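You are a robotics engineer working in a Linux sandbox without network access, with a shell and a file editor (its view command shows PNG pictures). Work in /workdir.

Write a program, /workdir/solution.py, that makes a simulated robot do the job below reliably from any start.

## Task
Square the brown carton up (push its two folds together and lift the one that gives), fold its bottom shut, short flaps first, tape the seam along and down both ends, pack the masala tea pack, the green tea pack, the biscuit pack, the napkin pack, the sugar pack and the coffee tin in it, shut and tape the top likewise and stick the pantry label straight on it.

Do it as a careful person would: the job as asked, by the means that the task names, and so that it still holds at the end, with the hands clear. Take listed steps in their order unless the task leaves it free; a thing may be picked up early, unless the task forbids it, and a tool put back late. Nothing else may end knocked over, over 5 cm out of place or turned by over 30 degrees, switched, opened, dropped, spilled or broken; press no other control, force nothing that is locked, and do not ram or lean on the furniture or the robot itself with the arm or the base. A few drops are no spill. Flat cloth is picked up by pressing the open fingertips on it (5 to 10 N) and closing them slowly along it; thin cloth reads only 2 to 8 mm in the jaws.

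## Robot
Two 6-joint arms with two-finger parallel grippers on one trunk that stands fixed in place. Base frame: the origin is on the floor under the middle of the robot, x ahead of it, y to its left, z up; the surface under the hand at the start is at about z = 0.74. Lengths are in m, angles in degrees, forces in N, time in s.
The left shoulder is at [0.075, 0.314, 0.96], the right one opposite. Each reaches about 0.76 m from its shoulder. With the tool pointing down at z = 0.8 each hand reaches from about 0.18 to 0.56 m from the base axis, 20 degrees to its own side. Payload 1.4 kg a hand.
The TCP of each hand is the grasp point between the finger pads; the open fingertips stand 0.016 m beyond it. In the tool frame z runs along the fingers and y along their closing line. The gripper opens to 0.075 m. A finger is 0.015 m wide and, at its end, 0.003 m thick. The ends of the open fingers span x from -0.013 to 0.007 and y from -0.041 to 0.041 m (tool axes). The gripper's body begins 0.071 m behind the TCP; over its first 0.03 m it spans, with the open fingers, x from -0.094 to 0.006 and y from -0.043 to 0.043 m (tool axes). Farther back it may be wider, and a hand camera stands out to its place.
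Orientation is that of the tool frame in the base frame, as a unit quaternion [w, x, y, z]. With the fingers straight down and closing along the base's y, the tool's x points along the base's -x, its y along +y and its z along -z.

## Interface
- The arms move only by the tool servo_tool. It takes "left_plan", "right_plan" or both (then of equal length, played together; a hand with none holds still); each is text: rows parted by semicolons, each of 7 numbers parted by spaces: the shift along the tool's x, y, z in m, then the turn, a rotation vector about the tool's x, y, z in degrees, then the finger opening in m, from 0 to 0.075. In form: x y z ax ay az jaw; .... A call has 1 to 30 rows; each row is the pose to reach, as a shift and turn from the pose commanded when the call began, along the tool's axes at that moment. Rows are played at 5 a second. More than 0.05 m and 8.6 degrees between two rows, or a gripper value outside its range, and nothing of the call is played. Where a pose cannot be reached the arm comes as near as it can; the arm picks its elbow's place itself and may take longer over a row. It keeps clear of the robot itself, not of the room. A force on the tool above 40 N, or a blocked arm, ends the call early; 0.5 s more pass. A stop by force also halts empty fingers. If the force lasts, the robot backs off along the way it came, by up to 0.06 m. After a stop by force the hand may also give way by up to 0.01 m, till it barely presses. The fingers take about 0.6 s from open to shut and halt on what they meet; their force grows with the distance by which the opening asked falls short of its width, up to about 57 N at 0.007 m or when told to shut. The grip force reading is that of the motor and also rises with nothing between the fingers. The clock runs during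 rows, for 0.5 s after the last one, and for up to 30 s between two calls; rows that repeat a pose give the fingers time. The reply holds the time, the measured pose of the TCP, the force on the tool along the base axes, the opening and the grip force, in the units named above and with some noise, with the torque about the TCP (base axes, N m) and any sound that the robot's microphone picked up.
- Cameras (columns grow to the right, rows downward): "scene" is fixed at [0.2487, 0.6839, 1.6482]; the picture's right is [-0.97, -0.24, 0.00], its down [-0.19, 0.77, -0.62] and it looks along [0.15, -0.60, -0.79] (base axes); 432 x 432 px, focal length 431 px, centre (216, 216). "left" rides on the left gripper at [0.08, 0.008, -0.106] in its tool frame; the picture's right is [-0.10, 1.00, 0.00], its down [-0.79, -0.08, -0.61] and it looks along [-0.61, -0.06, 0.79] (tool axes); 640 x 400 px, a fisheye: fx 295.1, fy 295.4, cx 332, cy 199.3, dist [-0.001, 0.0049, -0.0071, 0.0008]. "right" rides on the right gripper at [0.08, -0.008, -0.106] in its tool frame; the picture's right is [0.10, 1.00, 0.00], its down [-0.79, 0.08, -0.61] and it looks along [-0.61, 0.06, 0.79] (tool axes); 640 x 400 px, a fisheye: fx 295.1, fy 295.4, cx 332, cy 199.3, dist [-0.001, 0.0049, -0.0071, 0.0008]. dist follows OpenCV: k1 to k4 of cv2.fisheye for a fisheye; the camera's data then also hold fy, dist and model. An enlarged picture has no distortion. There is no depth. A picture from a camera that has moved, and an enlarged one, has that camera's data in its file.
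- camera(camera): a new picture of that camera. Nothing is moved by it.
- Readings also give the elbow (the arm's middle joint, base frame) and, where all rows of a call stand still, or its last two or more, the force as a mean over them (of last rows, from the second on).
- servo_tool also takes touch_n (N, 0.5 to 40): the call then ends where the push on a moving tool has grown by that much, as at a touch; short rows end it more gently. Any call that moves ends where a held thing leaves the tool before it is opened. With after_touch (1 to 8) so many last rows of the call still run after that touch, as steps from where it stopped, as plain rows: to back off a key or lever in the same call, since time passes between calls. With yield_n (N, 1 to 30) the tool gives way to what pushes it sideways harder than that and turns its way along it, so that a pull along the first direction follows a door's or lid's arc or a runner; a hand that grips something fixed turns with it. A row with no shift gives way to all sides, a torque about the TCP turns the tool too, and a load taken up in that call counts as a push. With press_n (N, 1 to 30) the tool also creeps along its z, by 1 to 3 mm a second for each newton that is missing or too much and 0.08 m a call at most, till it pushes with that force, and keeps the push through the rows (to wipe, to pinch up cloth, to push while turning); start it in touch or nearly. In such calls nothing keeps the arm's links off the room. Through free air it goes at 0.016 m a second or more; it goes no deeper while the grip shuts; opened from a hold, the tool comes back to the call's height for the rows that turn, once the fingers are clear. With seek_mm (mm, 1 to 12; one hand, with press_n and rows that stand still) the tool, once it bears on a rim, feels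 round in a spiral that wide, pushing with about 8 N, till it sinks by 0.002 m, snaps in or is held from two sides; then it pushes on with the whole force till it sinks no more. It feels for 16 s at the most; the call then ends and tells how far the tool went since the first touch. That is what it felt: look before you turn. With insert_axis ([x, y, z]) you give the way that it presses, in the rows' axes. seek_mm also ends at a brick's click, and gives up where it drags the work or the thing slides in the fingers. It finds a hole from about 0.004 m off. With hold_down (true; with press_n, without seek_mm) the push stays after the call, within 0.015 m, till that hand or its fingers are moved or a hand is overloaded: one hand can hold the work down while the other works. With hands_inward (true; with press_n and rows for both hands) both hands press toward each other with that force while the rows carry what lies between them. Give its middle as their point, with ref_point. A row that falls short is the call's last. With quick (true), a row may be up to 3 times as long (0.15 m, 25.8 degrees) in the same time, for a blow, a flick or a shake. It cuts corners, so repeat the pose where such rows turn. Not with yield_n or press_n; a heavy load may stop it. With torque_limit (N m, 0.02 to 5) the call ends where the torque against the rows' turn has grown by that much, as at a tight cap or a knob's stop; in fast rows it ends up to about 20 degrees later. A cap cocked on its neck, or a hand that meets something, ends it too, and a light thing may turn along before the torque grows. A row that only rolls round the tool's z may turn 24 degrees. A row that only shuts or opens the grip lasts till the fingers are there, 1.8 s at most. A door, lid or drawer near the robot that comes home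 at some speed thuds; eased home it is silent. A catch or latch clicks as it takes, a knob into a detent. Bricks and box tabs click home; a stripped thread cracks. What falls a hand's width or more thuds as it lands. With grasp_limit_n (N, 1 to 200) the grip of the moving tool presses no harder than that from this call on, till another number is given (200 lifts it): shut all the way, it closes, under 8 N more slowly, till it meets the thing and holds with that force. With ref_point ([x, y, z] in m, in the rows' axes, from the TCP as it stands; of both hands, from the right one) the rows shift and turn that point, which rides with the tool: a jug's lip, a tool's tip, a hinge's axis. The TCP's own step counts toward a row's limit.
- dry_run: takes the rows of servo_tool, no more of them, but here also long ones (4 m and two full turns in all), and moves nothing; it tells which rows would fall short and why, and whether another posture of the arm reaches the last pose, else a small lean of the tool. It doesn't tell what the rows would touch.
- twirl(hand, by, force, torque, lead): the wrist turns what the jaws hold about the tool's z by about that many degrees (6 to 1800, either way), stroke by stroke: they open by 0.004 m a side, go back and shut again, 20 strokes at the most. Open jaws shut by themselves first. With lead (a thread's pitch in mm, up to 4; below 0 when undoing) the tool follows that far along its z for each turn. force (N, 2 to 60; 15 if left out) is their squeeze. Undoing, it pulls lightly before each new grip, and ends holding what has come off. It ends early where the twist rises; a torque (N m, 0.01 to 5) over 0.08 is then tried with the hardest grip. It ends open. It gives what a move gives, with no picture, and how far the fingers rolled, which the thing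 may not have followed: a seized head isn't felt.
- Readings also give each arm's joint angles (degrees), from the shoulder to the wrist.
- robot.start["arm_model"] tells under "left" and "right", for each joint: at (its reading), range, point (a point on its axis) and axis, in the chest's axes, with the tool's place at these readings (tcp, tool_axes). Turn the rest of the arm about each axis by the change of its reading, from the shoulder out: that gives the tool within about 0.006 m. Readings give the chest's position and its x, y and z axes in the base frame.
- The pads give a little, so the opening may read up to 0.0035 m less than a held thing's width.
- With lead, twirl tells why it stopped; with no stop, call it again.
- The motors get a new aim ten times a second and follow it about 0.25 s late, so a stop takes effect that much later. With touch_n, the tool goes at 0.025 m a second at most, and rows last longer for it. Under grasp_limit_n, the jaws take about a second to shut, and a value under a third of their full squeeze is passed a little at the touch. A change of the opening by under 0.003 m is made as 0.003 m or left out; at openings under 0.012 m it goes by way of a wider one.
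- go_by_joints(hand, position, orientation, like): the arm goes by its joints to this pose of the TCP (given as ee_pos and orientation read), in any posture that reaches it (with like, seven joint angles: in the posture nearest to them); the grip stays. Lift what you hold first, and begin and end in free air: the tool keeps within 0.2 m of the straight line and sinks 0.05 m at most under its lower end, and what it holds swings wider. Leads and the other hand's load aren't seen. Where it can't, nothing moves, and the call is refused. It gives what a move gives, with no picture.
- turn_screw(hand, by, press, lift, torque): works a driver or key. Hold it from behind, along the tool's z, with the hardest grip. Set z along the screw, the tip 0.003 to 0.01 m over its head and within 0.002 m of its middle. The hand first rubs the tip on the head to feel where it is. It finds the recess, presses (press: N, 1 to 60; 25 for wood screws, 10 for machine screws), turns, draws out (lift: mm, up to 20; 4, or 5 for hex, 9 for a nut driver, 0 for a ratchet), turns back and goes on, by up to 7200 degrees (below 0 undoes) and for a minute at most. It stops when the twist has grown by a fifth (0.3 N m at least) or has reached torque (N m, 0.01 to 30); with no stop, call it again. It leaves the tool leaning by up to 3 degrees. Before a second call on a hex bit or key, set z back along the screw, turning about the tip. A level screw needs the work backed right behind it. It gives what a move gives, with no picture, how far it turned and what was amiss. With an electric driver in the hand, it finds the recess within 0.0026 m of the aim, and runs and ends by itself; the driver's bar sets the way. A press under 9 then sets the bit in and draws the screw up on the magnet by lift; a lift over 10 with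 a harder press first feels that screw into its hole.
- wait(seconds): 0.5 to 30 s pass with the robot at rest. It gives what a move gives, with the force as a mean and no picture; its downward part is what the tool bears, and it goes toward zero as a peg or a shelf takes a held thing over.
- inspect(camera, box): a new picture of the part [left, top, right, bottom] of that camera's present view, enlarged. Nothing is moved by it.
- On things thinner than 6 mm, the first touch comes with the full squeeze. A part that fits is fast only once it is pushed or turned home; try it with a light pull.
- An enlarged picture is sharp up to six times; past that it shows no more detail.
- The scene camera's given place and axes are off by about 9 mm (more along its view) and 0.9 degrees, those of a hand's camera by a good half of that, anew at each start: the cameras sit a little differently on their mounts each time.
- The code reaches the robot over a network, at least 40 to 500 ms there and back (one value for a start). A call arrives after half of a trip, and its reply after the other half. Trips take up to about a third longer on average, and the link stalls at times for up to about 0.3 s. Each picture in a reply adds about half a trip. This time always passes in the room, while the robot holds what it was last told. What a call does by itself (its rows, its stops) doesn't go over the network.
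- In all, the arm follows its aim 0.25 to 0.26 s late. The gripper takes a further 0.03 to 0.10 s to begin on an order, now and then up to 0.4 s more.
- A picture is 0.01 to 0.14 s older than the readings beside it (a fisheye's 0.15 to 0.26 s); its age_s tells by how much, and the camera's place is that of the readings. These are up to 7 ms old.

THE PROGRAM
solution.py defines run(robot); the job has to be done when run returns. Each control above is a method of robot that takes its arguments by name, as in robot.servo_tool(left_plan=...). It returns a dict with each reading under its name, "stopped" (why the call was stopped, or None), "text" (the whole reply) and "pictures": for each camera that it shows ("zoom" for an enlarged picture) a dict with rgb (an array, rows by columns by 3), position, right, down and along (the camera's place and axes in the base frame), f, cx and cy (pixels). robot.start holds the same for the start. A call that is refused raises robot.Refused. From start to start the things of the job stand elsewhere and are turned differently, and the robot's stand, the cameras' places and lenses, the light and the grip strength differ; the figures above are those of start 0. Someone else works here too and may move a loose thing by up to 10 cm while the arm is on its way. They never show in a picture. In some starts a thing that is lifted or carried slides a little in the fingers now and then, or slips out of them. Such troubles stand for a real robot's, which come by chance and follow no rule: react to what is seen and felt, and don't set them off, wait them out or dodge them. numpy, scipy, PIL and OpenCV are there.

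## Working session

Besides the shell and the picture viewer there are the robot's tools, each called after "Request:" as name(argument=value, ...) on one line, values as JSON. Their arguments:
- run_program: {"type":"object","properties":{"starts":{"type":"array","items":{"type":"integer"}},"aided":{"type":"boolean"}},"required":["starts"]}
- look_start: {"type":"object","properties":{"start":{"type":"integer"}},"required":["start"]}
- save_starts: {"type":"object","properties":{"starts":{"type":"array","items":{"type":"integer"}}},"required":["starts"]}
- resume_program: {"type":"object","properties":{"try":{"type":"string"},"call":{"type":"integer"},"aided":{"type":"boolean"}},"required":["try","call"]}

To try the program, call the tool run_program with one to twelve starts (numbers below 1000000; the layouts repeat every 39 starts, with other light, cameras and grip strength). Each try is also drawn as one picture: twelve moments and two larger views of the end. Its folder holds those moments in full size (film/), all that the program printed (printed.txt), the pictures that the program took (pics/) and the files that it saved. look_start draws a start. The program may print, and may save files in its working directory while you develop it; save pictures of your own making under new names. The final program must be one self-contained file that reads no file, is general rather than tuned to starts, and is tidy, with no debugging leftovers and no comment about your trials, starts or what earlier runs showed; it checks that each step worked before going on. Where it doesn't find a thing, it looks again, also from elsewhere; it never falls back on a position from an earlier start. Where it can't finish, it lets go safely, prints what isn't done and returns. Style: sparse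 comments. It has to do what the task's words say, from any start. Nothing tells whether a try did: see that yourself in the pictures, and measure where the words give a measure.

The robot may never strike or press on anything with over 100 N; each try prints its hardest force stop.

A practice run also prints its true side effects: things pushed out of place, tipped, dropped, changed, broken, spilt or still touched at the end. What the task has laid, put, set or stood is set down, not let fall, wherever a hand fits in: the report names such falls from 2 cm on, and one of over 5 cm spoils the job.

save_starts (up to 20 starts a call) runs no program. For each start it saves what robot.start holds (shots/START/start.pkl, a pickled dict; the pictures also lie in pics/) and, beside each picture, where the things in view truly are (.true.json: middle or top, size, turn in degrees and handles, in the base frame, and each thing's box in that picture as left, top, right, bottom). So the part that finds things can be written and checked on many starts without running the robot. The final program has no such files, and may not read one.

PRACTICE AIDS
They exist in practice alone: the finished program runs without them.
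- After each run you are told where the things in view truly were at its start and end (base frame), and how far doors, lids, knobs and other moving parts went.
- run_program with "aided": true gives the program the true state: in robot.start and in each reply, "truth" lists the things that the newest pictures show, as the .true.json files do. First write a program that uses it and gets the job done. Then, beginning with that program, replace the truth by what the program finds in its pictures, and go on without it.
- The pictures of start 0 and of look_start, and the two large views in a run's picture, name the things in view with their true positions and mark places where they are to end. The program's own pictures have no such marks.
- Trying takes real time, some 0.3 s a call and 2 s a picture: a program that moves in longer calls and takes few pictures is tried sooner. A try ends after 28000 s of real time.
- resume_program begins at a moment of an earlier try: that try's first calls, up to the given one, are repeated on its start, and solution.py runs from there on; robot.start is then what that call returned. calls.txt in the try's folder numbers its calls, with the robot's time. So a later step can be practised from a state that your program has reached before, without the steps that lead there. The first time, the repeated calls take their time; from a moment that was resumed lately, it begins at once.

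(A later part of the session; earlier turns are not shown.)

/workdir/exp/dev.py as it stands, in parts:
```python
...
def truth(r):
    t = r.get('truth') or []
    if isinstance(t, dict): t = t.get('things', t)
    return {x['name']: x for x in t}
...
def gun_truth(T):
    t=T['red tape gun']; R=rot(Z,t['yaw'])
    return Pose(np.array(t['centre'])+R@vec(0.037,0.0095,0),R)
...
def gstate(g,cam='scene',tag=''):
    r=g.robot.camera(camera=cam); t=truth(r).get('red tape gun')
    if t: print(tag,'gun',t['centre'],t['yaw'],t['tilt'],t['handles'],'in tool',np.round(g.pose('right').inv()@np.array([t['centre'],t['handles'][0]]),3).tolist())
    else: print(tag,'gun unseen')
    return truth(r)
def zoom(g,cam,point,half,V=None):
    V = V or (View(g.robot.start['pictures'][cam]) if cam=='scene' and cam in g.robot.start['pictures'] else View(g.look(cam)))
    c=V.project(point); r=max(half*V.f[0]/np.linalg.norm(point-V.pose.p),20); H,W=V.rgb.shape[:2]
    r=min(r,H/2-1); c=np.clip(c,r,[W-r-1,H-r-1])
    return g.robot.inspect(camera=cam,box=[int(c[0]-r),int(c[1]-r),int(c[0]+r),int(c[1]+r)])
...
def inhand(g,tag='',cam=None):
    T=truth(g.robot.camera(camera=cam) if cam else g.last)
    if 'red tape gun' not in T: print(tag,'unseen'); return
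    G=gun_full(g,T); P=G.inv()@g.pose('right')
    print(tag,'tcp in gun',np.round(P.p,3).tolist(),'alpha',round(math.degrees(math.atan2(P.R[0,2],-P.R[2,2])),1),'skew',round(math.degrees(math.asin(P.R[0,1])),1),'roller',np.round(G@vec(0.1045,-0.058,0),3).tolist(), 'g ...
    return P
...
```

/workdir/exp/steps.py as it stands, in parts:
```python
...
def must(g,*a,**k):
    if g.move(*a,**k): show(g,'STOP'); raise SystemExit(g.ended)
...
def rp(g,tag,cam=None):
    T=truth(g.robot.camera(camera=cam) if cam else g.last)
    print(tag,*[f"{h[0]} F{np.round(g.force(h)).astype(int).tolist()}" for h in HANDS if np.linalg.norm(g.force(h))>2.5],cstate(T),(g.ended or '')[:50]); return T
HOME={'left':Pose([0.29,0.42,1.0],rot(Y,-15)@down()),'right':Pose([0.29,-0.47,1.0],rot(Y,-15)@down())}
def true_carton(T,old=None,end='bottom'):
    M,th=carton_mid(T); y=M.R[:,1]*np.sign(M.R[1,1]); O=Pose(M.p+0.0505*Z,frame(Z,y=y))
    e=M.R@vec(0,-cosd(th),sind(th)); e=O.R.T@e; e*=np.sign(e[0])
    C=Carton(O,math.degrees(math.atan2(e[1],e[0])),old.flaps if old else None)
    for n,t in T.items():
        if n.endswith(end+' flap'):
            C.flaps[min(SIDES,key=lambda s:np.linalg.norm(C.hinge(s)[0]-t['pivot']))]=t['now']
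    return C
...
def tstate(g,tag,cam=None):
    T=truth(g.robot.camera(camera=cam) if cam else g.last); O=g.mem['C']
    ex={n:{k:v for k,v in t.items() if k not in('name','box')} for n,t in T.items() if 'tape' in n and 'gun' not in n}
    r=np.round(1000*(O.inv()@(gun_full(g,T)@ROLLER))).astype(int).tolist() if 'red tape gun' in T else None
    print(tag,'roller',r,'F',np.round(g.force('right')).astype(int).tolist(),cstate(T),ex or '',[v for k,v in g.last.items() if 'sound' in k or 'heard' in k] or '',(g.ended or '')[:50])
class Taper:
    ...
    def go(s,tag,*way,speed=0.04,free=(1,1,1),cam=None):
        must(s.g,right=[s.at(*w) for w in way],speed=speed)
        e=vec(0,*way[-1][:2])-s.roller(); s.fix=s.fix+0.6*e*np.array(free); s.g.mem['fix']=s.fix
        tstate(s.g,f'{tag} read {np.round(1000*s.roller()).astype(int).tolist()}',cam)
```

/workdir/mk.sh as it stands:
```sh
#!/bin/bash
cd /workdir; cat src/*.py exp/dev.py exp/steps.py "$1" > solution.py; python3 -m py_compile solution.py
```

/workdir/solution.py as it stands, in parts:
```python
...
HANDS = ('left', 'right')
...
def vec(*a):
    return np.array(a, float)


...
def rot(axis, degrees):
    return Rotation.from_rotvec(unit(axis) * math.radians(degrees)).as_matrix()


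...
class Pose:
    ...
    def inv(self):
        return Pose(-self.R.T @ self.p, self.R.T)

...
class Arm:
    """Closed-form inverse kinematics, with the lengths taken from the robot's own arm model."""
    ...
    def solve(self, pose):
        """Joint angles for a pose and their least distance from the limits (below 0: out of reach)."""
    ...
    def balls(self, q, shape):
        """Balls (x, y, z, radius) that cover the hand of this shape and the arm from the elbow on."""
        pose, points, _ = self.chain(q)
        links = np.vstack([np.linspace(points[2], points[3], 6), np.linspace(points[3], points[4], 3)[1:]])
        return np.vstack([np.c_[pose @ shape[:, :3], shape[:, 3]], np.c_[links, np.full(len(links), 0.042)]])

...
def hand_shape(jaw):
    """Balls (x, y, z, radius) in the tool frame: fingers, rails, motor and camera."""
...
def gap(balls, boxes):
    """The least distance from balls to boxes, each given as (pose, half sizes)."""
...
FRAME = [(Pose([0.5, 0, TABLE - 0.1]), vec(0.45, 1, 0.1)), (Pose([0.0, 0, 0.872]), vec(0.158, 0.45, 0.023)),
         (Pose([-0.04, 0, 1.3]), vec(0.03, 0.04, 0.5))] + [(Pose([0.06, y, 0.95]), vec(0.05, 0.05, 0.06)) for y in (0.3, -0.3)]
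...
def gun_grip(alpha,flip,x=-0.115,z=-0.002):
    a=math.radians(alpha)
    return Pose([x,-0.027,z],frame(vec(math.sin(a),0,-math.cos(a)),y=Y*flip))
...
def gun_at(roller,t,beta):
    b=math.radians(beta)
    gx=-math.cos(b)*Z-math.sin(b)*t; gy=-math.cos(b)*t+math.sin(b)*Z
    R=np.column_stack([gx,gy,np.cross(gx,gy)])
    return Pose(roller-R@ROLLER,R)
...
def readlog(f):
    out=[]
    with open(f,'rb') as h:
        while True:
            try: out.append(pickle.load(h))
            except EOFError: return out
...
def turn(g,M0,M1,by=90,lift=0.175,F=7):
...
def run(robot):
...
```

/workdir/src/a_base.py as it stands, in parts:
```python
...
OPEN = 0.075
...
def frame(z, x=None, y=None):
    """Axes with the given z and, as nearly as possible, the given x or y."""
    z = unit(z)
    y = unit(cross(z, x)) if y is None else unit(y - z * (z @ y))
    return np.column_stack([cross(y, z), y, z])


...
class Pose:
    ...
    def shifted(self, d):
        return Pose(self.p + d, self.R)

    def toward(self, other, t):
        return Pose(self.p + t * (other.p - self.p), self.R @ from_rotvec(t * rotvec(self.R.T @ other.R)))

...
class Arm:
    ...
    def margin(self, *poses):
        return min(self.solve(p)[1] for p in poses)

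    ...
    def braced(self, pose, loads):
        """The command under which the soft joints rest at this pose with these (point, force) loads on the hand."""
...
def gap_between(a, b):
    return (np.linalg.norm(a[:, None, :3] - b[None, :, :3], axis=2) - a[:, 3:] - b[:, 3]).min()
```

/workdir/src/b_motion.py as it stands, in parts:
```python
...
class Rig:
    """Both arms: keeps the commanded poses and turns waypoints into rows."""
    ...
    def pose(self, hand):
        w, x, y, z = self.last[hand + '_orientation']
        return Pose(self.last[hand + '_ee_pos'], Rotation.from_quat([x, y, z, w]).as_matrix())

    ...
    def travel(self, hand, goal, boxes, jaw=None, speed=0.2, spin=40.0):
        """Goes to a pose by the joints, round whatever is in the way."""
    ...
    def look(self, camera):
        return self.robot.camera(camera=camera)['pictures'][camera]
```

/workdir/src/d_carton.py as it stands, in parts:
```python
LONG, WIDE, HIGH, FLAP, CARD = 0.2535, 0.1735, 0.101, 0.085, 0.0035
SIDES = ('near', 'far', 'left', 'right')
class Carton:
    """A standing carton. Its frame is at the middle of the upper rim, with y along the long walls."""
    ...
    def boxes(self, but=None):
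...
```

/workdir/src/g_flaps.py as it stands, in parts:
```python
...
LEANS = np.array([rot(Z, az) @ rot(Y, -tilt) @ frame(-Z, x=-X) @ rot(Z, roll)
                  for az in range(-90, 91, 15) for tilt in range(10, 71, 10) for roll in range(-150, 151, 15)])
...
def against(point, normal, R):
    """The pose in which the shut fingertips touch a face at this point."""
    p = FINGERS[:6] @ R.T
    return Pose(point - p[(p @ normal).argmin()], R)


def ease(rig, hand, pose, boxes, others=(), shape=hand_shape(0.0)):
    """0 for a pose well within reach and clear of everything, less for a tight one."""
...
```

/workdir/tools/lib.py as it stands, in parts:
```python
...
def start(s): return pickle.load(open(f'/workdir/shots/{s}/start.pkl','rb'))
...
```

Request:
resume_program(try="062_start26", call=174, aided=true)

```text
start 26: the program ran to its end; ended at 397 s after 13 calls; force stops 0; side effects: st carton front bottom is still touched; st gun is still touched; picture: runs/064_start26/film.png
truly, at the start (base frame, m): brown carton middle [0.424, -0.087, 0.742], turned -91.0 degrees; masala tea pack middle [0.293, 0.08, 0.76], turned 8.0 degrees; brown carton inside top [0.38, -0.086, 0.828], turned -91.0 degrees; green tea pack middle [0.352, 0.306, 0.76], turned 34.0 degrees; biscuit pack middle [0.395, 0.134, 0.755], turned -73.0 degrees; napkin pack middle [0.507, 0.179, 0.753], turned -116.0 degrees; sugar pack middle [0.606, -0.123, 0.757], turned -158.0 degrees; coffee tin middle [0.288, 0.172, 0.76], turned 135.0 degrees; pantry label middle [0.734, -0.294, 0.815], turned -113.0 degrees; brown carton right bottom flap middle [0.33, -0.295, 0.745], turned to -0.0 degrees (shut 90.0, open 0.0); brown carton back bottom flap middle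 [0.327, -0.255, 0.752], turned to 0.0 degrees (shut 90.0, open 0.0); fuse carrier middle [0.293, 0.7, 0.765], turned 180.0 degrees; parts board middle [0.293, 0.7, 0.757], turned -90.0 degrees; brown carton back wall middle [0.421, -0.257, 0.752], turned to 178.0 degrees (shut 90.0, open 0.0); red tape gun middle [0.51, -0.56, 0.769], turned 0.0 degrees; cover plate middle [0.453, 0.695, 0.753], turned -90.0 degrees
truly, at the end (base frame, m): brown carton middle [0.277, -0.047, 0.876], turned -99.0 degrees; masala tea pack middle [0.256, 0.11, 0.76], turned 14.0 degrees; brown carton inside top [0.363, -0.06, 0.921], turned -99.0 degrees; green tea pack middle [0.352, 0.306, 0.76], turned 34.0 degrees; biscuit pack middle [0.339, 0.148, 0.755], turned -127.0 degrees; napkin pack middle [0.507, 0.179, 0.753], turned -116.0 degrees; sugar pack middle [0.606, -0.123, 0.757], turned -158.0 degrees; coffee tin middle [0.288, 0.172, 0.76], turned 135.0 degrees; pantry label middle [0.734, -0.294, 0.815], turned -113.0 degrees; red tape gun middle [0.325, -0.165, 1.077], turned 70.0 degrees; brown carton left bottom flap middle [0.376, 0.023, 0.92], turned to 93.6 degrees (shut 90.0, open 0.0); brown carton left wall middle [0.382, 0.066, 0.876], turned to 90.4 degrees (shut 90.0, open 0.0); brown carton front bottom flap middle [0.319, -0.053, 0.927], turned to 90.3 degrees (shut 90.0, open 0.0); brown carton back bottom flap middle [0.406, -0.065, 0.927], turned to 90.1 degrees (shut 90.0, open 0.0); brown carton left top flap middle [0.382, 0.066, 0.786], turned to -0.1 degrees (shut 90.0, open 0.0); brown carton front top flap middle [0.276, -0.047, 0.783], turned to -0.9 degrees (shut 90.0, open 0.0)
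truly, parts that move: brown carton right bottom flap turns from 90 (shut) to 0 (open) degrees: -0 at the start, -0 to -0 on the way, -0 at the end; brown carton back bottom flap turns from 90 (shut) to 0 (open) degrees: 0 at the start, 0 to 90.2 on the way, 90.1 at the end; brown carton back wall turns from 90 (shut) to 0 (open) degrees: 178 at the start, 89.6 to 178 on the way, 89.6 at the end; brown carton left bottom flap turns from 90 (shut) to 0 (open) degrees: 93.6 at the start, 93.6 to 93.6 on the way, 93.6 at the end; brown carton left wall turns from 90 (shut) to 0 (open) degrees: 90.4 at the start, 90.4 to 90.4 on the way, 90.4 at the end; brown carton front bottom flap turns from 90 (shut) to 0 (open) degrees: 90.3 at the start, 90.3 to 90.3 on the way, 90.3 at the end; brown carton left top flap turns from 90 (shut) to 0 (open) degrees: -0.1 at the start, -0.1 to -0.1 on the way, -0.1 at the end; brown carton front top flap turns from 90 (shut) to 0 (open) degrees: 0.1 at the start, -0.9 to 0.1 on the way, -0.9 at the end
pre read [7, 78, 12] roller [2, 95, 15] F [1, -3, 2] M [0.361, -0.059, 0.876] rv [7, 90, -7] th 90 bb=90 fb=90 lb=94  ['rip'] 
unload read [-2, 181, 21] roller [-8, 195, 22] F [2, 6, -1] M [0.361, -0.059, 0.876] rv [7, 90, -7] th 90 bb=90 fb=90 lb=94  ['rip'] 
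dive 0.0 read [0, 174, 0] roller [-7, 190, -1] F [0, -8, -8] M [0.361, -0.059, 0.876] rv [7, 90, -7] th 90 bb=90 fb=90 lb=94   
dive -0.015 read [6, 184, 0] roller [1, 198, -2] F [3, 7, 3] M [0.361, -0.059, 0.876] rv [7, 90, -7] th 90 bb=90 fb=90 lb=94   
dive -0.03 read [12, 195, 4] roller [4, 210, 6] F [0, 2, 8] M [0.362, -0.059, 0.876] rv [7, 90, -7] th 90 bb=90 fb=90 lb=94  ['snap'] 
away read [-9, -20, 32] roller [-9, -10, 40] F [-1, 1, -4] M [0.363, -0.059, 0.876] rv [7, 90, -7] th 90 bb=90 fb=90 lb=94
```

```bash
cd /workdir; python3 - <<'EOF'
import cv2,glob,numpy as np
f=sorted(glob.glob('/workdir/runs/064_start26/pics/*zoom.png'))[-1:]
l=sorted(glob.glob('/workdir/runs/064_start26/pics/*left.png'))[-3:]
ims=[cv2.resize(cv2.imread(x)[:,120:600],(540,450)) for x in l]
cv2.imwrite('/tmp/m.png',np.hstack(ims+[cv2.resize(cv2.imread(x),(450,450)) for x in f]))
EOF
```

```text
(no output)
```

View /tmp/m.png

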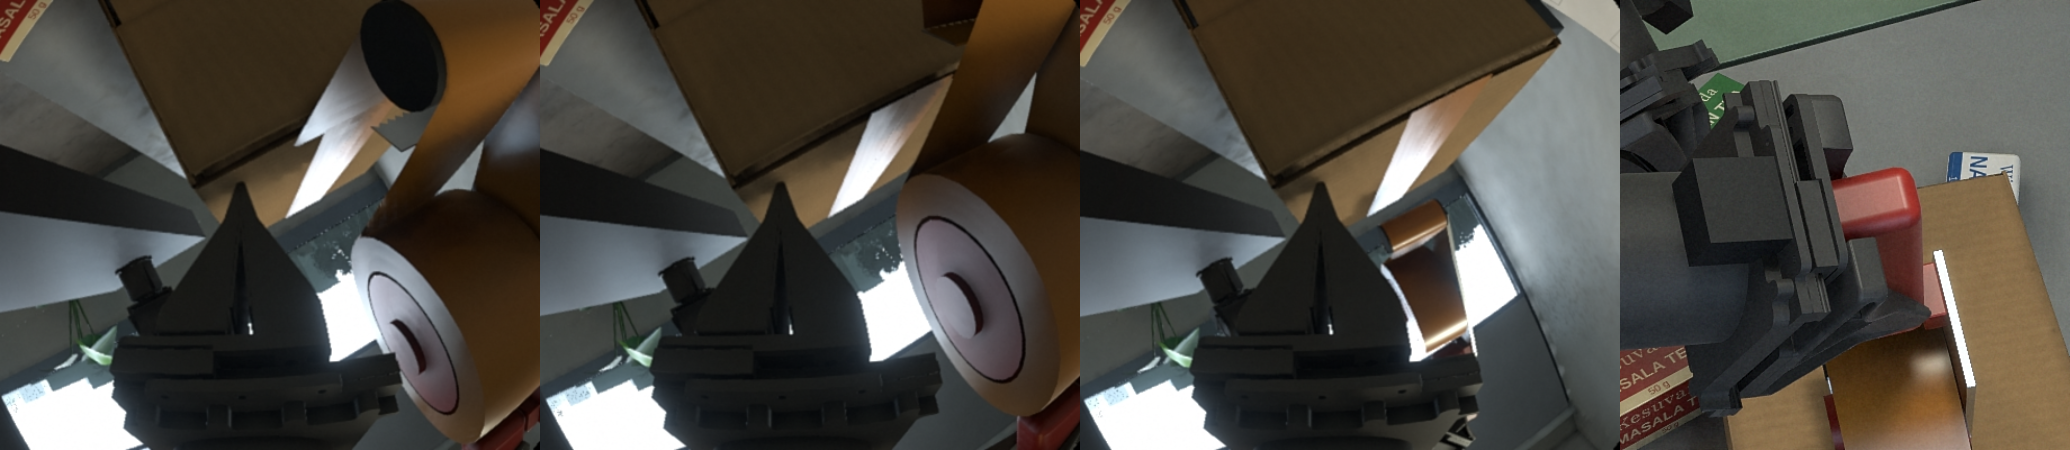

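```bash
cd /workdir
cat > /tmp/t.py <<'EOF'
import sys; sys.path.insert(0,'/workdir/tools')
from lib import *
exec(open('/workdir/solution.py').read().split('def run(')[0])
s=start(26); A={h:Arm(s['arm_model'][h],np.array(s['chest position'])) for h in HANDS}
arm=A['right']
def gshape(grip):
    B=np.array([(0,0,0,0.058),(0.06,-0.04,0,0.035),(0.1045,-0.058,0.015,0.016),(0.1045,-0.058,-0.015,0.016),(-0.09,-0.027,0,0.02),(-0.13,-0.027,0,0.02),(-0.175,-0.027,0,0.02)])
    return np.vstack([hand_shape(0.022),np.c_[grip.inv()@B[:,:3],B[:,3]]])
res=[]
for alpha in (25,0,-20):
  grip=gun_grip(alpha,-1,x=-0.083 if alpha>0 else -0.095,z=-0.008); sh=gshape(grip)
  for yaw in range(-15,106,15):
    best=[]
    for x in np.arange(.30,.53,.03):
      for y in np.arange(-.22,.25,.04):
        m=99; cl=1
        for top in (.926,.841):
            O=Pose([x,y,top],rot(Z,yaw)); t=O.R[:,1]
            for yy,h,bs in ((-.16,-.05,(-20,-40)),(-.14,.03,(-15,-30)),(0,.015,(0,-20,20)),(.12,.03,(20,30)),(.16,.02,(30,40)),(.145,-.045,(45,))):
                P=max((gun_at(O@vec(0,yy,h),t,b)@grip for b in bs),key=arm.margin)
                q,mm=arm.solve(P); m=min(m,mm)
                if m<3: break
                cl=min(cl,gap(arm.balls(q,sh)[:-5],FRAME[1:]))
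            if m<3: break
        if m>=3 and cl>0.01: best.append((round(m),round(x,2),round(y,2),round(cl,3)))
    best.sort(reverse=True); print(alpha,yaw,len(best),[tuple(map(float,b)) for b in best[:3]], 'ymax',max([b[2] for b in best if b[0]>8],default=None))
EOF
python3 /tmp/t.py
```

```text
25 -15 0 [] ymax None
25 0 9 [(20.0, 0.45, -0.22, 0.137), (19.0, 0.42, -0.22, 0.109), (17.0, 0.48, -0.22, 0.145)] ymax -0.22
25 15 29 [(32.0, 0.51, -0.22, 0.141), (30.0, 0.51, -0.18, 0.141), (30.0, 0.48, -0.22, 0.112)] ymax -0.1
25 30 33 [(33.0, 0.48, -0.1, 0.071), (32.0, 0.45, -0.18, 0.044), (31.0, 0.48, -0.06, 0.071)] ymax -0.02
25 45 16 [(33.0, 0.42, 0.02, 0.015), (33.0, 0.42, -0.02, 0.015), (30.0, 0.39, -0.02, 0.015)] ymax 0.02
25 60 0 [] ymax None
25 75 0 [] ymax None
25 90 0 [] ymax None
25 105 0 [] ymax None
0 -15 7 [(17.0, 0.51, -0.22, 0.092), (16.0, 0.48, -0.22, 0.088), (15.0, 0.51, -0.18, 0.091)] ymax -0.18
0 0 27 [(23.0, 0.51, -0.22, 0.12), (21.0, 0.51, -0.18, 0.113), (21.0, 0.48, -0.22, 0.109)] ymax -0.06
0 15 36 [(28.0, 0.51, -0.14, 0.102), (28.0, 0.51, -0.18, 0.102), (26.0, 0.51, -0.06, 0.102)] ymax 0.02
0 30 37 [(35.0, 0.51, 0.02, 0.072), (35.0, 0.51, -0.02, 0.072), (31.0, 0.51, -0.06, 0.072)] ymax 0.06
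0 45 35 [(41.0, 0.48, 0.1, 0.041), (40.0, 0.51, 0.1, 0.062), (39.0, 0.48, 0.14, 0.012)] ymax 0.14
0 60 12 [(25.0, 0.45, 0.1, 0.018), (21.0, 0.45, 0.06, 0.03), (17.0, 0.45, 0.02, 0.03)] ymax 0.1
0 75 1 [(6.0, 0.42, -0.02, 0.014)] ymax None
0 90 0 [] ymax None
0 105 0 [] ymax None
-20 -15 0 [] ymax None
-20 0 0 [] ymax None
-20 15 0 [] ymax None
-20 30 4 [(4.0, 0.51, 0.1, 0.047), (3.0, 0.51, 0.06, 0.047), (3.0, 0.51, 0.02, 0.047)] ymax None
-20 45 12 [(25.0, 0.51, 0.18, 0.031), (21.0, 0.48, 0.18, 0.016), (20.0, 0.51, 0.14, 0.031)] ymax 0.18
-20 60 3 [(7.0, 0.48, 0.14, 0.016), (6.0, 0.45, 0.14, 0.012), (5.0, 0.48, 0.18, 0.016)] ymax None
-20 75 0 [] ymax None
-20 90 0 [] ymax None
-20 105 0 [] ymax None
```

```bash
cd /workdir; cat > /tmp/t2.py <<'EOF'
exec(open('/tmp/t.py').read().split('res=[]')[0])
L=A['left']; hs=hand_shape(0.0)
def holder(O,RB):
    best=(-1,)
    box=[(O@Pose([0,0,-0.09]),vec(.087,.127,.09))]
    for px,py in ((.06,.1),(.06,.03),(.06,-.05),(-.06,.1),(-.06,0.03),(-.06,-.05)):
        p=O@vec(px,py,.003)
        for R in LEANS[::3]:
            P=against(p,Z,R); q,m=L.solve(P)
            if m<6: continue
            b=L.balls(q,hs)
            c=min(gap_between(b,r) for r in RB)
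            if c>best[0] and gap(b[18:],box+FRAME)>0.005: best=(round(c,3),px,py,round(m),np.round(R[:,2],2).tolist())
    return best
for alpha,x,y,yaw in ((25,.48,-.1,30),(25,.45,-.06,30),(25,.42,0,45),(25,.45,-.14,15),(25,.45,-.22,0),(0,.45,-.1,0),(0,.45,-.02,15),(0,.45,.02,30),(0,.45,.08,45),(0,.45,.08,60),(0,.42,-.02,45),(0,.42,-.06,30)):
    grip=gun_grip(alpha,-1,x=-0.083 if alpha>0 else -0.095,z=-0.008); sh=gshape(grip)
    out=[]
    for top in (.926,.841):
        O=Pose([x,y,top],rot(Z,yaw)); t=O.R[:,1]; RB=[];ms=[]
        for yy,h,b in ((.05,.015,0),(.12,.03,20),(.16,.02,35),(.145,-.045,45)):
            q,m=arm.solve(gun_at(O@vec(0,yy,h),t,b)@grip); RB.append(arm.balls(q,sh)); ms.append(m)
        out.append((round(min(ms)),holder(O,RB)))
    print(alpha,x,y,yaw,*out)
EOF
python3 /tmp/t2.py | sed 's/np.float64//g'
```

```text
25 0.48 -0.1 30 (33, ((-0.0), -0.06, -0.05, 12, [0.94, 0.0, -0.34])) (33, ((0.004), 0.06, 0.1, 23, [0.0, -0.94, -0.34]))
25 0.45 -0.06 30 (29, ((-0.003), 0.06, 0.1, 21, [0.0, -0.94, -0.34])) (29, ((-0.002), 0.06, 0.1, 20, [0.0, -0.94, -0.34]))
25 0.42 0 45 (33, ((0.022), 0.06, 0.1, 18, [0.0, -0.94, -0.34])) (33, ((0.035), 0.06, 0.1, 18, [0.0, -0.94, -0.34]))
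25 0.45 -0.14 15 (23, ((0.026), -0.06, -0.05, 20, [0.94, 0.0, -0.34])) (23, ((0.01), -0.06, -0.05, 9, [0.87, 0.0, -0.5]))
25 0.45 -0.22 0 (16, ((0.041), -0.06, -0.05, 20, [0.91, -0.24, -0.34])) (20, ((0.036), -0.06, -0.05, 15, [0.81, -0.47, -0.34]))
0 0.45 -0.1 0 (23, ((-0.002), -0.06, 0.1, 18, [0.91, -0.24, -0.34])) (23, ((-0.011), -0.06, 0.1, 19, [0.66, -0.66, -0.34]))
0 0.45 -0.02 15 (30, ((-0.023), -0.06, 0.1, 17, [0.91, -0.24, -0.34])) (30, ((-0.03), 0.06, 0.1, 18, [0.0, -0.94, -0.34]))
0 0.45 0.02 30 (40, ((-0.017), 0.06, 0.1, 18, [0.0, -0.94, -0.34])) (40, ((-0.015), 0.06, 0.1, 35, [0.0, -0.5, -0.87]))
0 0.45 0.08 45 (51, ((0.002), 0.06, 0.1, 13, [0.0, -0.94, -0.34])) (36, ((0.011), 0.06, 0.1, 21, [0.0, -0.94, -0.34]))
0 0.45 0.08 60 (42, ((0.037), 0.06, -0.05, 18, [0.0, -0.94, -0.34])) (24, ((0.053), 0.06, -0.05, 18, [0.0, -0.94, -0.34]))
0 0.42 -0.02 45 (41, ((0.032), 0.06, 0.1, 19, [0.0, -0.94, -0.34])) (22, ((0.035), 0.06, 0.1, 19, [0.0, -0.94, -0.34]))
0 0.42 -0.06 30 (38, ((0.006), 0.06, 0.1, 21, [0.0, -0.94, -0.34])) (28, ((0.003), 0.06, 0.1, 21, [0.0, -0.94, -0.34]))
```

```bash
cd /workdir; cat > exp/e30.py <<'EOF'
def shove(g,C,goal,F=4):
    def at(h,O,gap_,F=0):
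        s=1 if h=='left' else -1; out=s*O.R[:,1]
        p=O@vec(0,s*(LONG/2+CARD/2+gap_),-0.045)
        R=O.R@rot(X,-s*55)@frame(-Z,x=s*Y)
        return g.arm[h].braced(against(p,out,R),[(p,F*out)])
    for h in HANDS:
        print(h,[round(g.arm[h].margin(at(h,O,0,F))) for O in (C.pose,goal)])
        g.travel(h,at(h,C.pose,0.02),C.boxes(),jaw=0.0)
    must(g,**{h:[at(h,C.pose,0),at(h,C.pose,0,F)] for h in HANDS},speed=0.04); rp(g,'sq','scene')
    must(g,**{h:[at(h,C.pose.toward(goal,t),0,F) for t in np.linspace(0,1,8)] for h in HANDS},speed=0.05); rp(g,'moved')
    must(g,**{h:[at(h,goal,0),at(h,goal,0.025)] for h in HANDS},speed=0.05); return rp(g,'free','scene')
def run(robot):
    g = Rig(robot); g.home=HOME
    T=truth(robot.camera(camera='scene')); C=true_carton(T); C.flaps=dict(near=53,far=53,left=92,right=92)
    C=true_carton(shove(g,C,Pose([0.44,-0.13,C.pose.p[2]],rot(Z,20))),C)
    g.travel('right',HOME['right'],C.boxes()); T=truth(robot.camera(camera='right'))|truth(robot.camera(camera='scene'))
    G=gun_truth(T); P=G@gun_grip(20,1,z=-0.008)
    g.travel('right',P.shifted(0.07*Z),C.boxes(),jaw=0.06)
    must(g,right=[P,P,0.0,0.0,0.0],grasp_limit_n=200); G2=Pose(G.p,rot(Z,30)@G.R); P2=G2@gun_grip(20,1,z=-0.008)
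    must(g,right=[P.shifted(0.004*Z),P2.shifted(0.004*Z),P2,0.06,0.06,P2.shifted(0.07*Z)],speed=0.08)
    G2=gun_truth(gstate(g,'right')); Q=G2@gun_grip(25,-1,x=-0.083,z=-0.008)
    gb=[(G2@Pose([-0.037,-0.0095,0]),vec(.155,.063,.03))]
    g.travel('right',Q.shifted(0.06*Z),C.boxes()+gb); must(g,right=[Q,Q]); must(g,right=[0.0,0.0,0.0]); inhand(g,'grip','right')
    must(g,right=[Q.shifted(vec(-0.03,0.02,0.12))]*2,speed=0.08); grip=inhand(g,'lift')
    g.mem['grip']=grip; g.mem['C']=C.pose
    O=C.pose
    R=O.R@rot(X,-45)@frame(-Z,x=Y)
    def hold(z,jaw,F): p=O@vec(0,0.075,z); return g.arm['left'].braced(Pose(p-R@vec(0.007,0,0.016),R),[(p,F*Z)]),jaw
    g.travel('left',hold(0.075,OPEN,0)[0],C.boxes(),jaw=OPEN)
    must(g,left=[hold(0.04,OPEN,2),hold(0.02,OPEN,8),hold(0.003,OPEN,12),hold(0.003,0.045,13)],speed=0.05); T=rp(g,'hold','scene')
    g.mem['C']=true_carton(T).pose
    must(g,right=g.cmd['right'])
EOF
./mk.sh exp/e30.py
```

```text
(no output)
```

Request:
resume_program(try="054_start26", call=141, aided=true)

```text
start 26: the program crashed; ended at 333 s after 13 calls; force stops 0; side effects: none; picture: runs/065_start26/film.png
truly, at the start (base frame, m): brown carton middle [0.424, -0.087, 0.742], turned -91.0 degrees; masala tea pack middle [0.293, 0.08, 0.76], turned 8.0 degrees; brown carton inside top [0.38, -0.086, 0.828], turned -91.0 degrees; green tea pack middle [0.352, 0.306, 0.76], turned 34.0 degrees; biscuit pack middle [0.395, 0.134, 0.755], turned -73.0 degrees; napkin pack middle [0.507, 0.179, 0.753], turned -116.0 degrees; sugar pack middle [0.606, -0.123, 0.757], turned -158.0 degrees; coffee tin middle [0.288, 0.172, 0.76], turned 135.0 degrees; pantry label middle [0.734, -0.294, 0.815], turned -113.0 degrees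; brown carton right bottom flap middle [0.33, -0.295, 0.745], turned to -0.0 degrees (shut 90.0, open 0.0); brown carton back bottom flap middle [0.327, -0.255, 0.752], turned to 0.0 degrees (shut 90.0, open 0.0); fuse carrier middle [0.293, 0.7, 0.765], turned 180.0 degrees; parts board middle [0.293, 0.7, 0.757], turned -90.0 degrees; brown carton back wall middle [0.421, -0.257, 0.752], turned to 178.0 degrees (shut 90.0, open 0.0); red tape gun middle [0.51, -0.56, 0.769], turned 0.0 degrees; cover plate middle [0.453, 0.695, 0.753], turned -90.0 degrees
truly, at the end (base frame, m): brown carton middle [0.26, -0.159, 0.876], turned -84.0 degrees; masala tea pack middle [0.256, 0.11, 0.76], turned 14.0 degrees; brown carton inside top [0.347, -0.149, 0.921], turned -84.0 degrees; green tea pack middle [0.352, 0.306, 0.76], turned 34.0 degrees; biscuit pack middle [0.339, 0.148, 0.755], turned -127.0 degrees; napkin pack middle [0.507, 0.179, 0.753], turned -116.0 degrees; sugar pack middle [0.606, -0.123, 0.757], turned -158.0 degrees; coffee tin middle [0.288, 0.172, 0.76], turned 135.0 degrees; pantry label middle [0.734, -0.294, 0.815], turned -113.0 degrees; brown carton left wall middle [0.333, -0.026, 0.876], turned to 87.7 degrees (shut 90.0, open 0.0); brown carton left bottom flap middle [0.336, -0.069, 0.921], turned to 93.5 degrees (shut 90.0, open 0.0); brown carton left top flap middle [0.333, -0.026, 0.787], turned to -0.1 degrees (shut 90.0, open 0.0); brown carton back wall middle [0.434, -0.146, 0.876], turned to 92.3 degrees (shut 90.0, open 0.0); brown carton back bottom flap middle [0.399, -0.15, 0.953], turned to 53.0 degrees (shut 90.0, open 0.0); brown carton back top flap middle [0.433, -0.146, 0.783], turned to 0.7 degrees (shut 90.0, open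 0.0); brown carton front bottom flap middle [0.295, -0.155, 0.953], turned to 52.8 degrees (shut 90.0, open 0.0)
truly, parts that move: brown carton right bottom flap turns from 90 (shut) to 0 (open) degrees: -0 at the start, -0 to 90.2 on the way, 90.2 at the end; brown carton back bottom flap turns from 90 (shut) to 0 (open) degrees: 0 at the start, 0 to 53.3 on the way, 53 at the end; brown carton back wall turns from 90 (shut) to 0 (open) degrees: 178 at the start, 89.5 to 178 on the way, 92.3 at the end; brown carton right wall turns from 90 (shut) to 0 (open) degrees: 90.5 at the start, 89.9 to 90.5 on the way, 89.9 at the end; brown carton right top flap turns from 90 (shut) to 0 (open) degrees: 0.3 at the start, 0.3 to 0.3 on the way, 0.3 at the end; brown carton left wall turns from 90 (shut) to 0 (open) degrees: 90.5 at the start, 87.7 to 90.5 on the way, 87.7 at the end; brown carton left bottom flap turns from 90 (shut) to 0 (open) degrees: 93.7 at the start, 93.5 to 93.7 on the way, 93.5 at the end; brown carton left top flap turns from 90 (shut) to 0 (open) degrees: -0.1 at the start, -0.1 to -0.1 on the way, -0.1 at the end
left [31, 50]
right [30, -27]
sq l F[-3, 2, 0] r F[-1, -3, 0] M [0.36, -0.061, 0.876] rv [7, 90, -7] th 90 bb=53 fb=53 lb=94 rb=90 
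moved r F[-7, 2, 0] M [0.347, -0.152, 0.876] rv [-5, 90, 5] th 88 bb=53 fb=53 lb=94 
free l F[3, -2, 0] M [0.347, -0.152, 0.876] rv [-5, 90, 5] th 88 bb=53 lb=94 
Traceback (most recent call last):
  File "solution.py", line 827, in run
    G=gun_truth(T); P=G@gun_grip(20,1,z=-0.008)
  File "solution.py", line 574, in gun_truth
    t=T['red tape gun']; R=rot(Z,t['yaw'])
      ~^^^^^^^^^^^^^^^^
KeyError: 'red tape gun'
```

```bash
cd /workdir; python3 - <<'EOF'
s=open('exp/e30.py').read()
s=s.replace('''    def at(h,O,gap_,F=0):
        s=1 if h=='left' else -1; out=s*O.R[:,1]
        p=O@vec(0,s*(LONG/2+CARD/2+gap_),-0.045)
        R=O.R@rot(X,-s*55)@frame(-Z,x=s*Y)
        return g.arm[h].braced(against(p,out,R),[(p,F*out)])
    for h in HANDS:
''','''    RR={}
    def at(h,O,gap_,F=0):
        s=1 if h=='left' else -1; out=s*O.R[:,1]
        p=O@vec(0,s*(LONG/2+CARD/2+gap_),-0.045)
        R=O.R@C.pose.R.T@RR[h]
        return g.arm[h].braced(against(p,out,R),[(p,F*out)]) if F else against(p,out,R)
    for h in HANDS:
        def sc(R):
            RR[h]=R; return min(ease(g,h,at(h,O,0),Carton(O,0,C.flaps).boxes()) for O in (C.pose,goal))-8*R[:,2]@C.pose.R[:,1]*(1 if h=='left' else -1)
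        RR[h]=max(LEANS[LEANS[:,:,2]@C.pose.R[:,1]*(1 if h=='left' else -1)<-0.3],key=sc); print(np.round(RR[h],2).tolist())
''').replace("    g.travel('right',HOME['right'],C.boxes()); T=truth(robot.camera(camera='right'))|truth(robot.camera(camera='scene'))\n","")
open('exp/e30.py','w').write(s)
EOF
./mk.sh exp/e30.py
```

```text
(no output)
```

Request:
resume_program(try="054_start26", call=141, aided=true)

```text
start 26: the program ran to its end; ended at 366 s after 26 calls; force stops 0; side effects: st carton back bottom is still touched; st carton front bottom is still touched; st gun is still touched; picture: runs/066_start26/film.png
truly, at the start (base frame, m): brown carton middle [0.424, -0.087, 0.742], turned -91.0 degrees; masala tea pack middle [0.293, 0.08, 0.76], turned 8.0 degrees; brown carton inside top [0.38, -0.086, 0.828], turned -91.0 degrees; green tea pack middle [0.352, 0.306, 0.76], turned 34.0 degrees; biscuit pack middle [0.395, 0.134, 0.755], turned -73.0 degrees; napkin pack middle [0.507, 0.179, 0.753], turned -116.0 degrees; sugar pack middle [0.606, -0.123, 0.757], turned -158.0 degrees; coffee tin middle [0.288, 0.172, 0.76], turned 135.0 degrees; pantry label middle [0.734, -0.294, 0.815], turned -113.0 degrees; brown carton right bottom flap middle [0.33, -0.295, 0.745], turned to -0.0 degrees (shut 90.0, open 0.0); brown carton back bottom flap middle [0.327, -0.255, 0.752], turned to 0.0 degrees (shut 90.0, open 0.0); fuse carrier middle [0.293, 0.7, 0.765], turned 180.0 degrees; parts board middle [0.293, 0.7, 0.757], turned -90.0 degrees; brown carton back wall middle [0.421, -0.257, 0.752], turned to 178.0 degrees (shut 90.0, open 0.0); red tape gun middle [0.51, -0.56, 0.769], turned 0.0 degrees; cover plate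 middle [0.453, 0.695, 0.753], turned -90.0 degrees
truly, at the end (base frame, m): brown carton middle [0.351, -0.158, 0.876], turned -68.0 degrees; masala tea pack middle [0.256, 0.11, 0.76], turned 14.0 degrees; brown carton inside top [0.431, -0.126, 0.921], turned -68.0 degrees; green tea pack middle [0.352, 0.306, 0.76], turned 34.0 degrees; biscuit pack middle [0.339, 0.148, 0.755], turned -127.0 degrees; sugar pack middle [0.606, -0.123, 0.757], turned -158.0 degrees; coffee tin middle [0.288, 0.172, 0.76], turned 135.0 degrees; pantry label middle [0.734, -0.294, 0.815], turned -113.0 degrees; brown carton left bottom flap middle [0.399, -0.052, 0.921], turned to 93.4 degrees (shut 90.0, open 0.0); brown carton left wall middle [0.385, -0.011, 0.876], turned to 87.7 degrees (shut 90.0, open 0.0); red tape gun middle [0.493, -0.584, 0.854], turned 26.0 degrees; brown carton front bottom flap middle [0.391, -0.142, 0.927], turned to 89.5 degrees (shut 90.0, open 0.0); brown carton back bottom flap middle [0.474, -0.115, 0.927], turned to 90.3 degrees (shut 90.0, open 0.0); brown carton back wall middle [0.514, -0.099, 0.876], turned to 92.3 degrees (shut 90.0, open 0.0); brown carton right bottom flap middle [0.465, -0.206, 0.923], turned to 90.2 degrees (shut 90.0, open 0.0); brown carton front top flap middle [0.351, -0.158, 0.783], turned to 0.4 degrees (shut 90.0, open 0.0)
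truly, parts that move: brown carton right bottom flap turns from 90 (shut) to 0 (open) degrees: -0 at the start, -0 to 90.2 on the way, 90.2 at the end; brown carton back bottom flap turns from 90 (shut) to 0 (open) degrees: 0 at the start, 0 to 90.3 on the way, 90.3 at the end; brown carton back wall turns from 90 (shut) to 0 (open) degrees: 178 at the start, 89.5 to 178 on the way, 92.3 at the end; brown carton right wall turns from 90 (shut) to 0 (open) degrees: 90.5 at the start, 87.7 to 90.5 on the way, 87.7 at the end; brown carton right top flap turns from 90 (shut) to 0 (open) degrees: 0.3 at the start, 0.3 to 0.3 on the way, 0.3 at the end; brown carton left wall turns from 90 (shut) to 0 (open) degrees: 90.5 at the start, 87.7 to 90.5 on the way, 87.7 at the end; brown carton left bottom flap turns from 90 (shut) to 0 (open) degrees: 93.7 at the start, 93.4 to 93.7 on the way, 93.4 at the end; brown carton left top flap turns from 90 (shut) to 0 (open) degrees: -0.1 at the start, -0.1 to -0.1 on the way, -0.1 at the end
[[-0.97, -0.26, 0.0], [-0.09, 0.33, -0.94], [0.24, -0.91, -0.34]]
left [19, 27]
[[-0.75, -0.25, 0.61], [0.25, 0.75, 0.61], [-0.61, 0.61, -0.5]]
right [18, 26]
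sq l F[0, 4, 0] r F[-1, -4, 0] M [0.361, -0.06, 0.876] rv [7, 90, -7] th 90 bb=53 fb=53 lb=94 rb=90 
moved l F[-1, 4, 0] r F[-4, 0, 1] M [0.432, -0.128, 0.876] rv [-17, 89, 17] th 88 bb=53 fb=53 lb=93 rb=90 
free l F[1, -2, -2] r F[-5, 3, 1] M [0.432, -0.128, 0.876] rv [-17, 89, 17] th 88 bb=53 lb=93 rb=90 
 gun [0.528, -0.597, 0.769] 27.0 0 [[0.453, -0.656, 0.769]] in tool [[-0.054, -0.005, 0.079], [0.034, -0.019, 0.047]]
grip tcp in gun [-0.085, -0.021, -0.009] alpha 25.1 skew 0.2 roller [0.681, -0.584, 0.769] gripF 52.7
lift tcp in gun [-0.084, -0.02, -0.007] alpha 26.8 skew 0.4 roller [0.64, -0.564, 0.837] gripF 52.3
hold l F[0, 0, 10] r F[1, -1, -4] M [0.432, -0.129, 0.875] rv [-17, 89, 17] th 88 bb=90 fb=90 lb=93 rb=90
```

```bash
cd /workdir; tail -1 runs/066_start26/calls.txt; cat > exp/e31.py <<'EOF'
def run(robot):
    g = Rig(robot); g.mem['C']=g.mem['C']@Pose([0,0,0]); A=Taper(g); O=A.O; t=A.t
    C=Carton(O,0,dict.fromkeys(SIDES,90))
    W=-0.1405; H=0.015
    g.travel('right',A.at(W-0.04,-0.05,-45),C.boxes()); tstate(g,'near','scene')
    A.go('n2',(W-0.015,-0.05,-45)); A.go('touch',(W,-0.05,-45,1,-t),free=(1,0,1))
    A.go('press',(W,-0.05,-45,7,-t),free=(1,0,1))
    A.go('up',(W,-0.02,-45,7,-t),free=(1,0,1))
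    A.go('over',(W,-0.02,-45,0,-t),(W,0.025,-40),(-0.10,0.028,-20))
    A.go('touch',(-0.10,H,-15,1),free=(1,1,0)); A.go('down',(-0.10,H,-15,8),free=(1,1,0))
    A.go('mid',(-0.04,H,-10,8),free=(1,1,0))
    L=g.pose('left'); must(g,left=[L.shifted(0.03*Z)],speed=0.05)
    g.travel('left',Pose([0.45,0.3,1.0],rot(Z,-20)@rot(Y,-15)@rot(X,-50)@frame(-Z,x=Y)),C.boxes()); tstate(g,'left away','scene')
    A.go('3/4',(0.02,H,0,8),free=(1,1,0))
    A.go('pre',(0.075,H,10,8),free=(1,1,0))
    A.go('lift',(0.075,H,10,0),(0.08,H+0.015,15)); g.look('left')
    A.go('beyond',(0.15,H+0.015,45)); g.look('left')
    must(g,right=g.cmd['right'])
    for h in (0.0,-0.025,-0.045):
        A.go(f'dive {h}',(0.145,h,52),speed=0.03)
    g.look('left')
    A.go('touch',(0.125,-0.045,52),speed=0.02,free=(1,0,1)); g.look('left')
    A.go('touch2',(0.11,-0.045,52),speed=0.05,free=(1,0,1)); g.look('left')
    must(g,right=g.cmd['right'])
EOF
./mk.sh exp/e31.py
```

```text
167 366.3 s servo_tool
```

Request:
resume_program(try="066_start26", call=167, aided=true)

```text
start 26: the program ran to its end; ended at 427 s after 30 calls; force stops 0; side effects: none; picture: runs/067_start26/film.png
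truly, at the start (base frame, m): brown carton middle [0.424, -0.087, 0.742], turned -91.0 degrees; masala tea pack middle [0.293, 0.08, 0.76], turned 8.0 degrees; brown carton inside top [0.38, -0.086, 0.828], turned -91.0 degrees; green tea pack middle [0.352, 0.306, 0.76], turned 34.0 degrees; biscuit pack middle [0.395, 0.134, 0.755], turned -73.0 degrees; napkin pack middle [0.507, 0.179, 0.753], turned -116.0 degrees; sugar pack middle [0.606, -0.123, 0.757], turned -158.0 degrees; coffee tin middle [0.288, 0.172, 0.76], turned 135.0 degrees; pantry label middle [0.734, -0.294, 0.815], turned -113.0 degrees; brown carton right bottom flap middle [0.33, -0.295, 0.745], turned to -0.0 degrees (shut 90.0, open 0.0); brown carton back bottom flap middle [0.327, -0.255, 0.752], turned to 0.0 degrees (shut 90.0, open 0.0); fuse carrier middle [0.293, 0.7, 0.765], turned 180.0 degrees; parts board middle [0.293, 0.7, 0.757], turned -90.0 degrees; brown carton back wall middle [0.421, -0.257, 0.752], turned to 178.0 degrees (shut 90.0, open 0.0); red tape gun middle [0.51, -0.56, 0.769], turned 0.0 degrees; cover plate middle [0.453, 0.695, 0.753], turned -90.0 degrees
truly, at the end (base frame, m): brown carton middle [0.352, -0.161, 0.876], turned -68.0 degrees; masala tea pack middle [0.256, 0.11, 0.76], turned 14.0 degrees; brown carton inside top [0.433, -0.129, 0.921], turned -68.0 degrees; green tea pack middle [0.352, 0.306, 0.76], turned 34.0 degrees; biscuit pack middle [0.339, 0.148, 0.755], turned -127.0 degrees; napkin pack middle [0.507, 0.179, 0.753], turned -116.0 degrees; sugar pack middle [0.606, -0.123, 0.757], turned -158.0 degrees; coffee tin middle [0.288, 0.172, 0.76], turned 135.0 degrees; pantry label middle [0.734, -0.294, 0.815], turned -113.0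 degrees; brown carton left wall middle [0.387, -0.014, 0.876], turned to 87.7 degrees (shut 90.0, open 0.0); brown carton left bottom flap middle [0.401, -0.055, 0.921], turned to 93.4 degrees (shut 90.0, open 0.0); brown carton front bottom flap middle [0.384, -0.148, 0.953], turned to 53.1 degrees (shut 90.0, open 0.0); brown carton left top flap middle [0.387, -0.014, 0.787], turned to -0.1 degrees (shut 90.0, open 0.0); brown carton back bottom flap middle [0.484, -0.115, 0.953], turned to 53.4 degrees (shut 90.0, open 0.0); brown carton back wall middle [0.516, -0.102, 0.876], turned to 92.3 degrees (shut 90.0, open 0.0); brown carton right bottom flap middle [0.467, -0.209, 0.923], turned to 90.1 degrees (shut 90.0, open 0.0)
truly, parts that move: brown carton right bottom flap turns from 90 (shut) to 0 (open) degrees: -0 at the start, -0 to 90.2 on the way, 90.1 at the end; brown carton back bottom flap turns from 90 (shut) to 0 (open) degrees: 0 at the start, 0 to 90.3 on the way, 53.4 at the end; brown carton back wall turns from 90 (shut) to 0 (open) degrees: 178 at the start, 89.5 to 178 on the way, 92.3 at the end; brown carton right wall turns from 90 (shut) to 0 (open) degrees: 90.5 at the start, 87.7 to 90.5 on the way, 87.7 at the end; brown carton right top flap turns from 90 (shut) to 0 (open) degrees: 0.3 at the start, -1.2 to 0.3 on the way, -1.2 at the end; brown carton left wall turns from 90 (shut) to 0 (open) degrees: 90.5 at the start, 87.7 to 90.5 on the way, 87.7 at the end; brown carton left bottom flap turns from 90 (shut) to 0 (open) degrees: 93.7 at the start, 93.4 to 93.7 on the way, 93.4 at the end; brown carton left top flap turns from 90 (shut) to 0 (open) degrees: -0.1 at the start, -0.1 to -0.1 on the way, -0.1 at the end
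near roller None F [1, 0, 1] M [0.434, -0.131, 0.876] rv [-17, 89, 18] th 88 bb=79 fb=77 lb=93 rb=90   stopped in row 21 (right hand): the held thing lef
n2 read [2, -149, -27] roller None F [3, -3, 1] M [0.434, -0.131, 0.876] rv [-17, 89, 18] th 88 bb=79 fb=77 lb=93 rb=90   
touch read [-3, -130, -36] roller None F [4, -4, 0] M [0.434, -0.131, 0.876] rv [-17, 89, 18] th 88 bb=79 fb=77 lb=93 rb=90   
press read [-24, -75, 0] roller None F [1, -2, 1] M [0.434, -0.132, 0.875] rv [-17, 89, 17] th 88 bb=78 fb=77 lb=93 rb=90   
up read [-15, -71, -1] roller None F [-3, 3, 0] M [0.434, -0.132, 0.875] rv [-17, 89, 17] th 88 bb=78 fb=76 lb=93 rb=90   
over read [44, -108, -10] roller None F [5, -2, 2] M [0.434, -0.132, 0.876] rv [-17, 89, 18] th 88 bb=78 fb=76 lb=93 rb=90   
touch read [18, -107, -6] roller None F [2, -1, 0] M [0.434, -0.132, 0.876] rv [-17, 89, 18] th 88 bb=78 fb=76 lb=93 rb=90   
down read [-22, -110, -45] roller None F [2, 0, 1] M [0.434, -0.132, 0.876] rv [-17, 89, 18] th 88 bb=77 fb=76 lb=93 rb=90   
mid read [-23, -40, -51] roller None F [3, -1, 1] M [0.434, -0.132, 0.876] rv [-17, 89, 18] th 88 bb=77 fb=75 lb=93 rb=90   
left away roller None F [1, 0, 0] M [0.434, -0.132, 0.876] rv [-18, 89, 17] th 88 bb=53 fb=53 lb=93 rb=90   
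3/4 read [-21, 19, -56] roller None F [-3, -2, -4] M [0.434, -0.132, 0.875] rv [-17, 89, 17] th 88 bb=53 fb=53 lb=93 rb=90   
pre read [-5, 74, -52] roller None F [0, 0, -1] M [0.434, -0.131, 0.876] rv [-17, 89, 18] th 88 bb=53 fb=53 lb=93 rb=90   
lift read [54, 96, 20] roller None F [0, -2, -2] M [0.434, -0.131, 0.876] rv [-17, 89, 18] th 88 bb=53 fb=53 lb=93 rb=90   
beyond read [0, 140, 20] roller None F [1, -4, -2] M [0.434, -0.132, 0.876] rv [-17, 89, 17] th 88 bb=53 fb=53 lb=93   
dive 0.0 read [-3, 140, 0] roller None F [0, 3, 1] M [0.434, -0.132, 0.876] rv [-17, 89, 17] th 88 bb=53 fb=53 lb=93   
dive -0.025 read [1, 144, -24] roller None F [0, 1, 1] M [0.434, -0.131, 0.876] rv [-17, 89, 18] th 88 bb=53 fb=53 lb=93 rb=90   
dive -0.045 read [1, 145, -44] roller None F [-1, 0, 3] M [0.434, -0.132, 0.876] rv [-17, 89, 17] th 88 bb=53 fb=53 lb=93   
touch read [-1, 127, -50] roller None F [0, 3, 0] M [0.434, -0.132, 0.876] rv [-17, 89, 17] th 88 bb=53 fb=53 lb=93   
touch2 read [-1, 112, -48] roller None F [1, 4, 0] M [0.434, -0.131, 0.876] rv [-17, 89, 18] th 88 bb=53 fb=53 lb=93 rb=90
```

```bash
cd /workdir; ls runs/067_start26/film; python3 - <<'EOF'
import cv2,glob,numpy as np
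f=sorted(glob.glob('/workdir/runs/067_start26/pics/*scene.png'))[-4:]
print(f)
cv2.imwrite('/tmp/m.png',np.hstack([cv2.imread(x) for x in f]))
import sys; sys.path.insert(0,'/workdir/tools')
exec(open('/workdir/solution.py').read().split('def run(')[0])
e=readlog('/workdir/runs/067_start26/log.pkl')[0]; print(e[1]['text'][:900]); print(e[2] if len(e)>2 else '')
EOF
```

```text
00_302s.png
01_319s.png
02_319s.png
03_337s.png
04_355s.png
05_372s.png
06_372s.png
07_394s.png
08_400s.png
09_422s.png
10_422s.png
11_427s.png
['/workdir/runs/067_start26/pics/216_scene.png', '/workdir/runs/067_start26/pics/229_scene.png']
clock: 372.1
left_ee_pos: [0.4024, -0.0572, 0.9563]
left_orientation: [0.328, 0.519, 0.756, -0.228]
left_wrist_force: [-0.6, -0.2, 2.0]
left_moment: [0.0, 0.06, 0.02]
left_gripper_width: 0.0454
left_grasp_force: 0.2
left_joint angles: [41.2, 20.8, 0.0, 94.7, 21.0, 69.9, -19.6]
left_elbow: [0.146, 0.225, 1.2071]
right_ee_pos: [0.5652, -0.442, 0.9994]
right_orientation: [0.423, 0.04, 0.801, 0.421]
right_wrist_force: [0.6, 0.1, 0.7]
right_moment: [-0.03, 0.01, 0.04]
right_gripper_width: 0.0
right_grasp_force: 40.2
right_joint angles: [-32.8, 41.2, 0.0, 68.8, 28.8, 22.4, 1.2]
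right_elbow: [0.2228, -0.4048, 1.1591]
right joints allow a turn about the tool's z of: [120.0, -120.0]
chest position: [0.0002, 0.0001, 0.9599]
chest axes: [[1.0, 0.0, 0.0001], [0.0, 1.0, 0.0], [-0.0001, 0.0, 1.0]]
stops so far: 2, the hardest at 40 N
stopped in row 21 (right hand): the held thing left the tool; the co
{}
```

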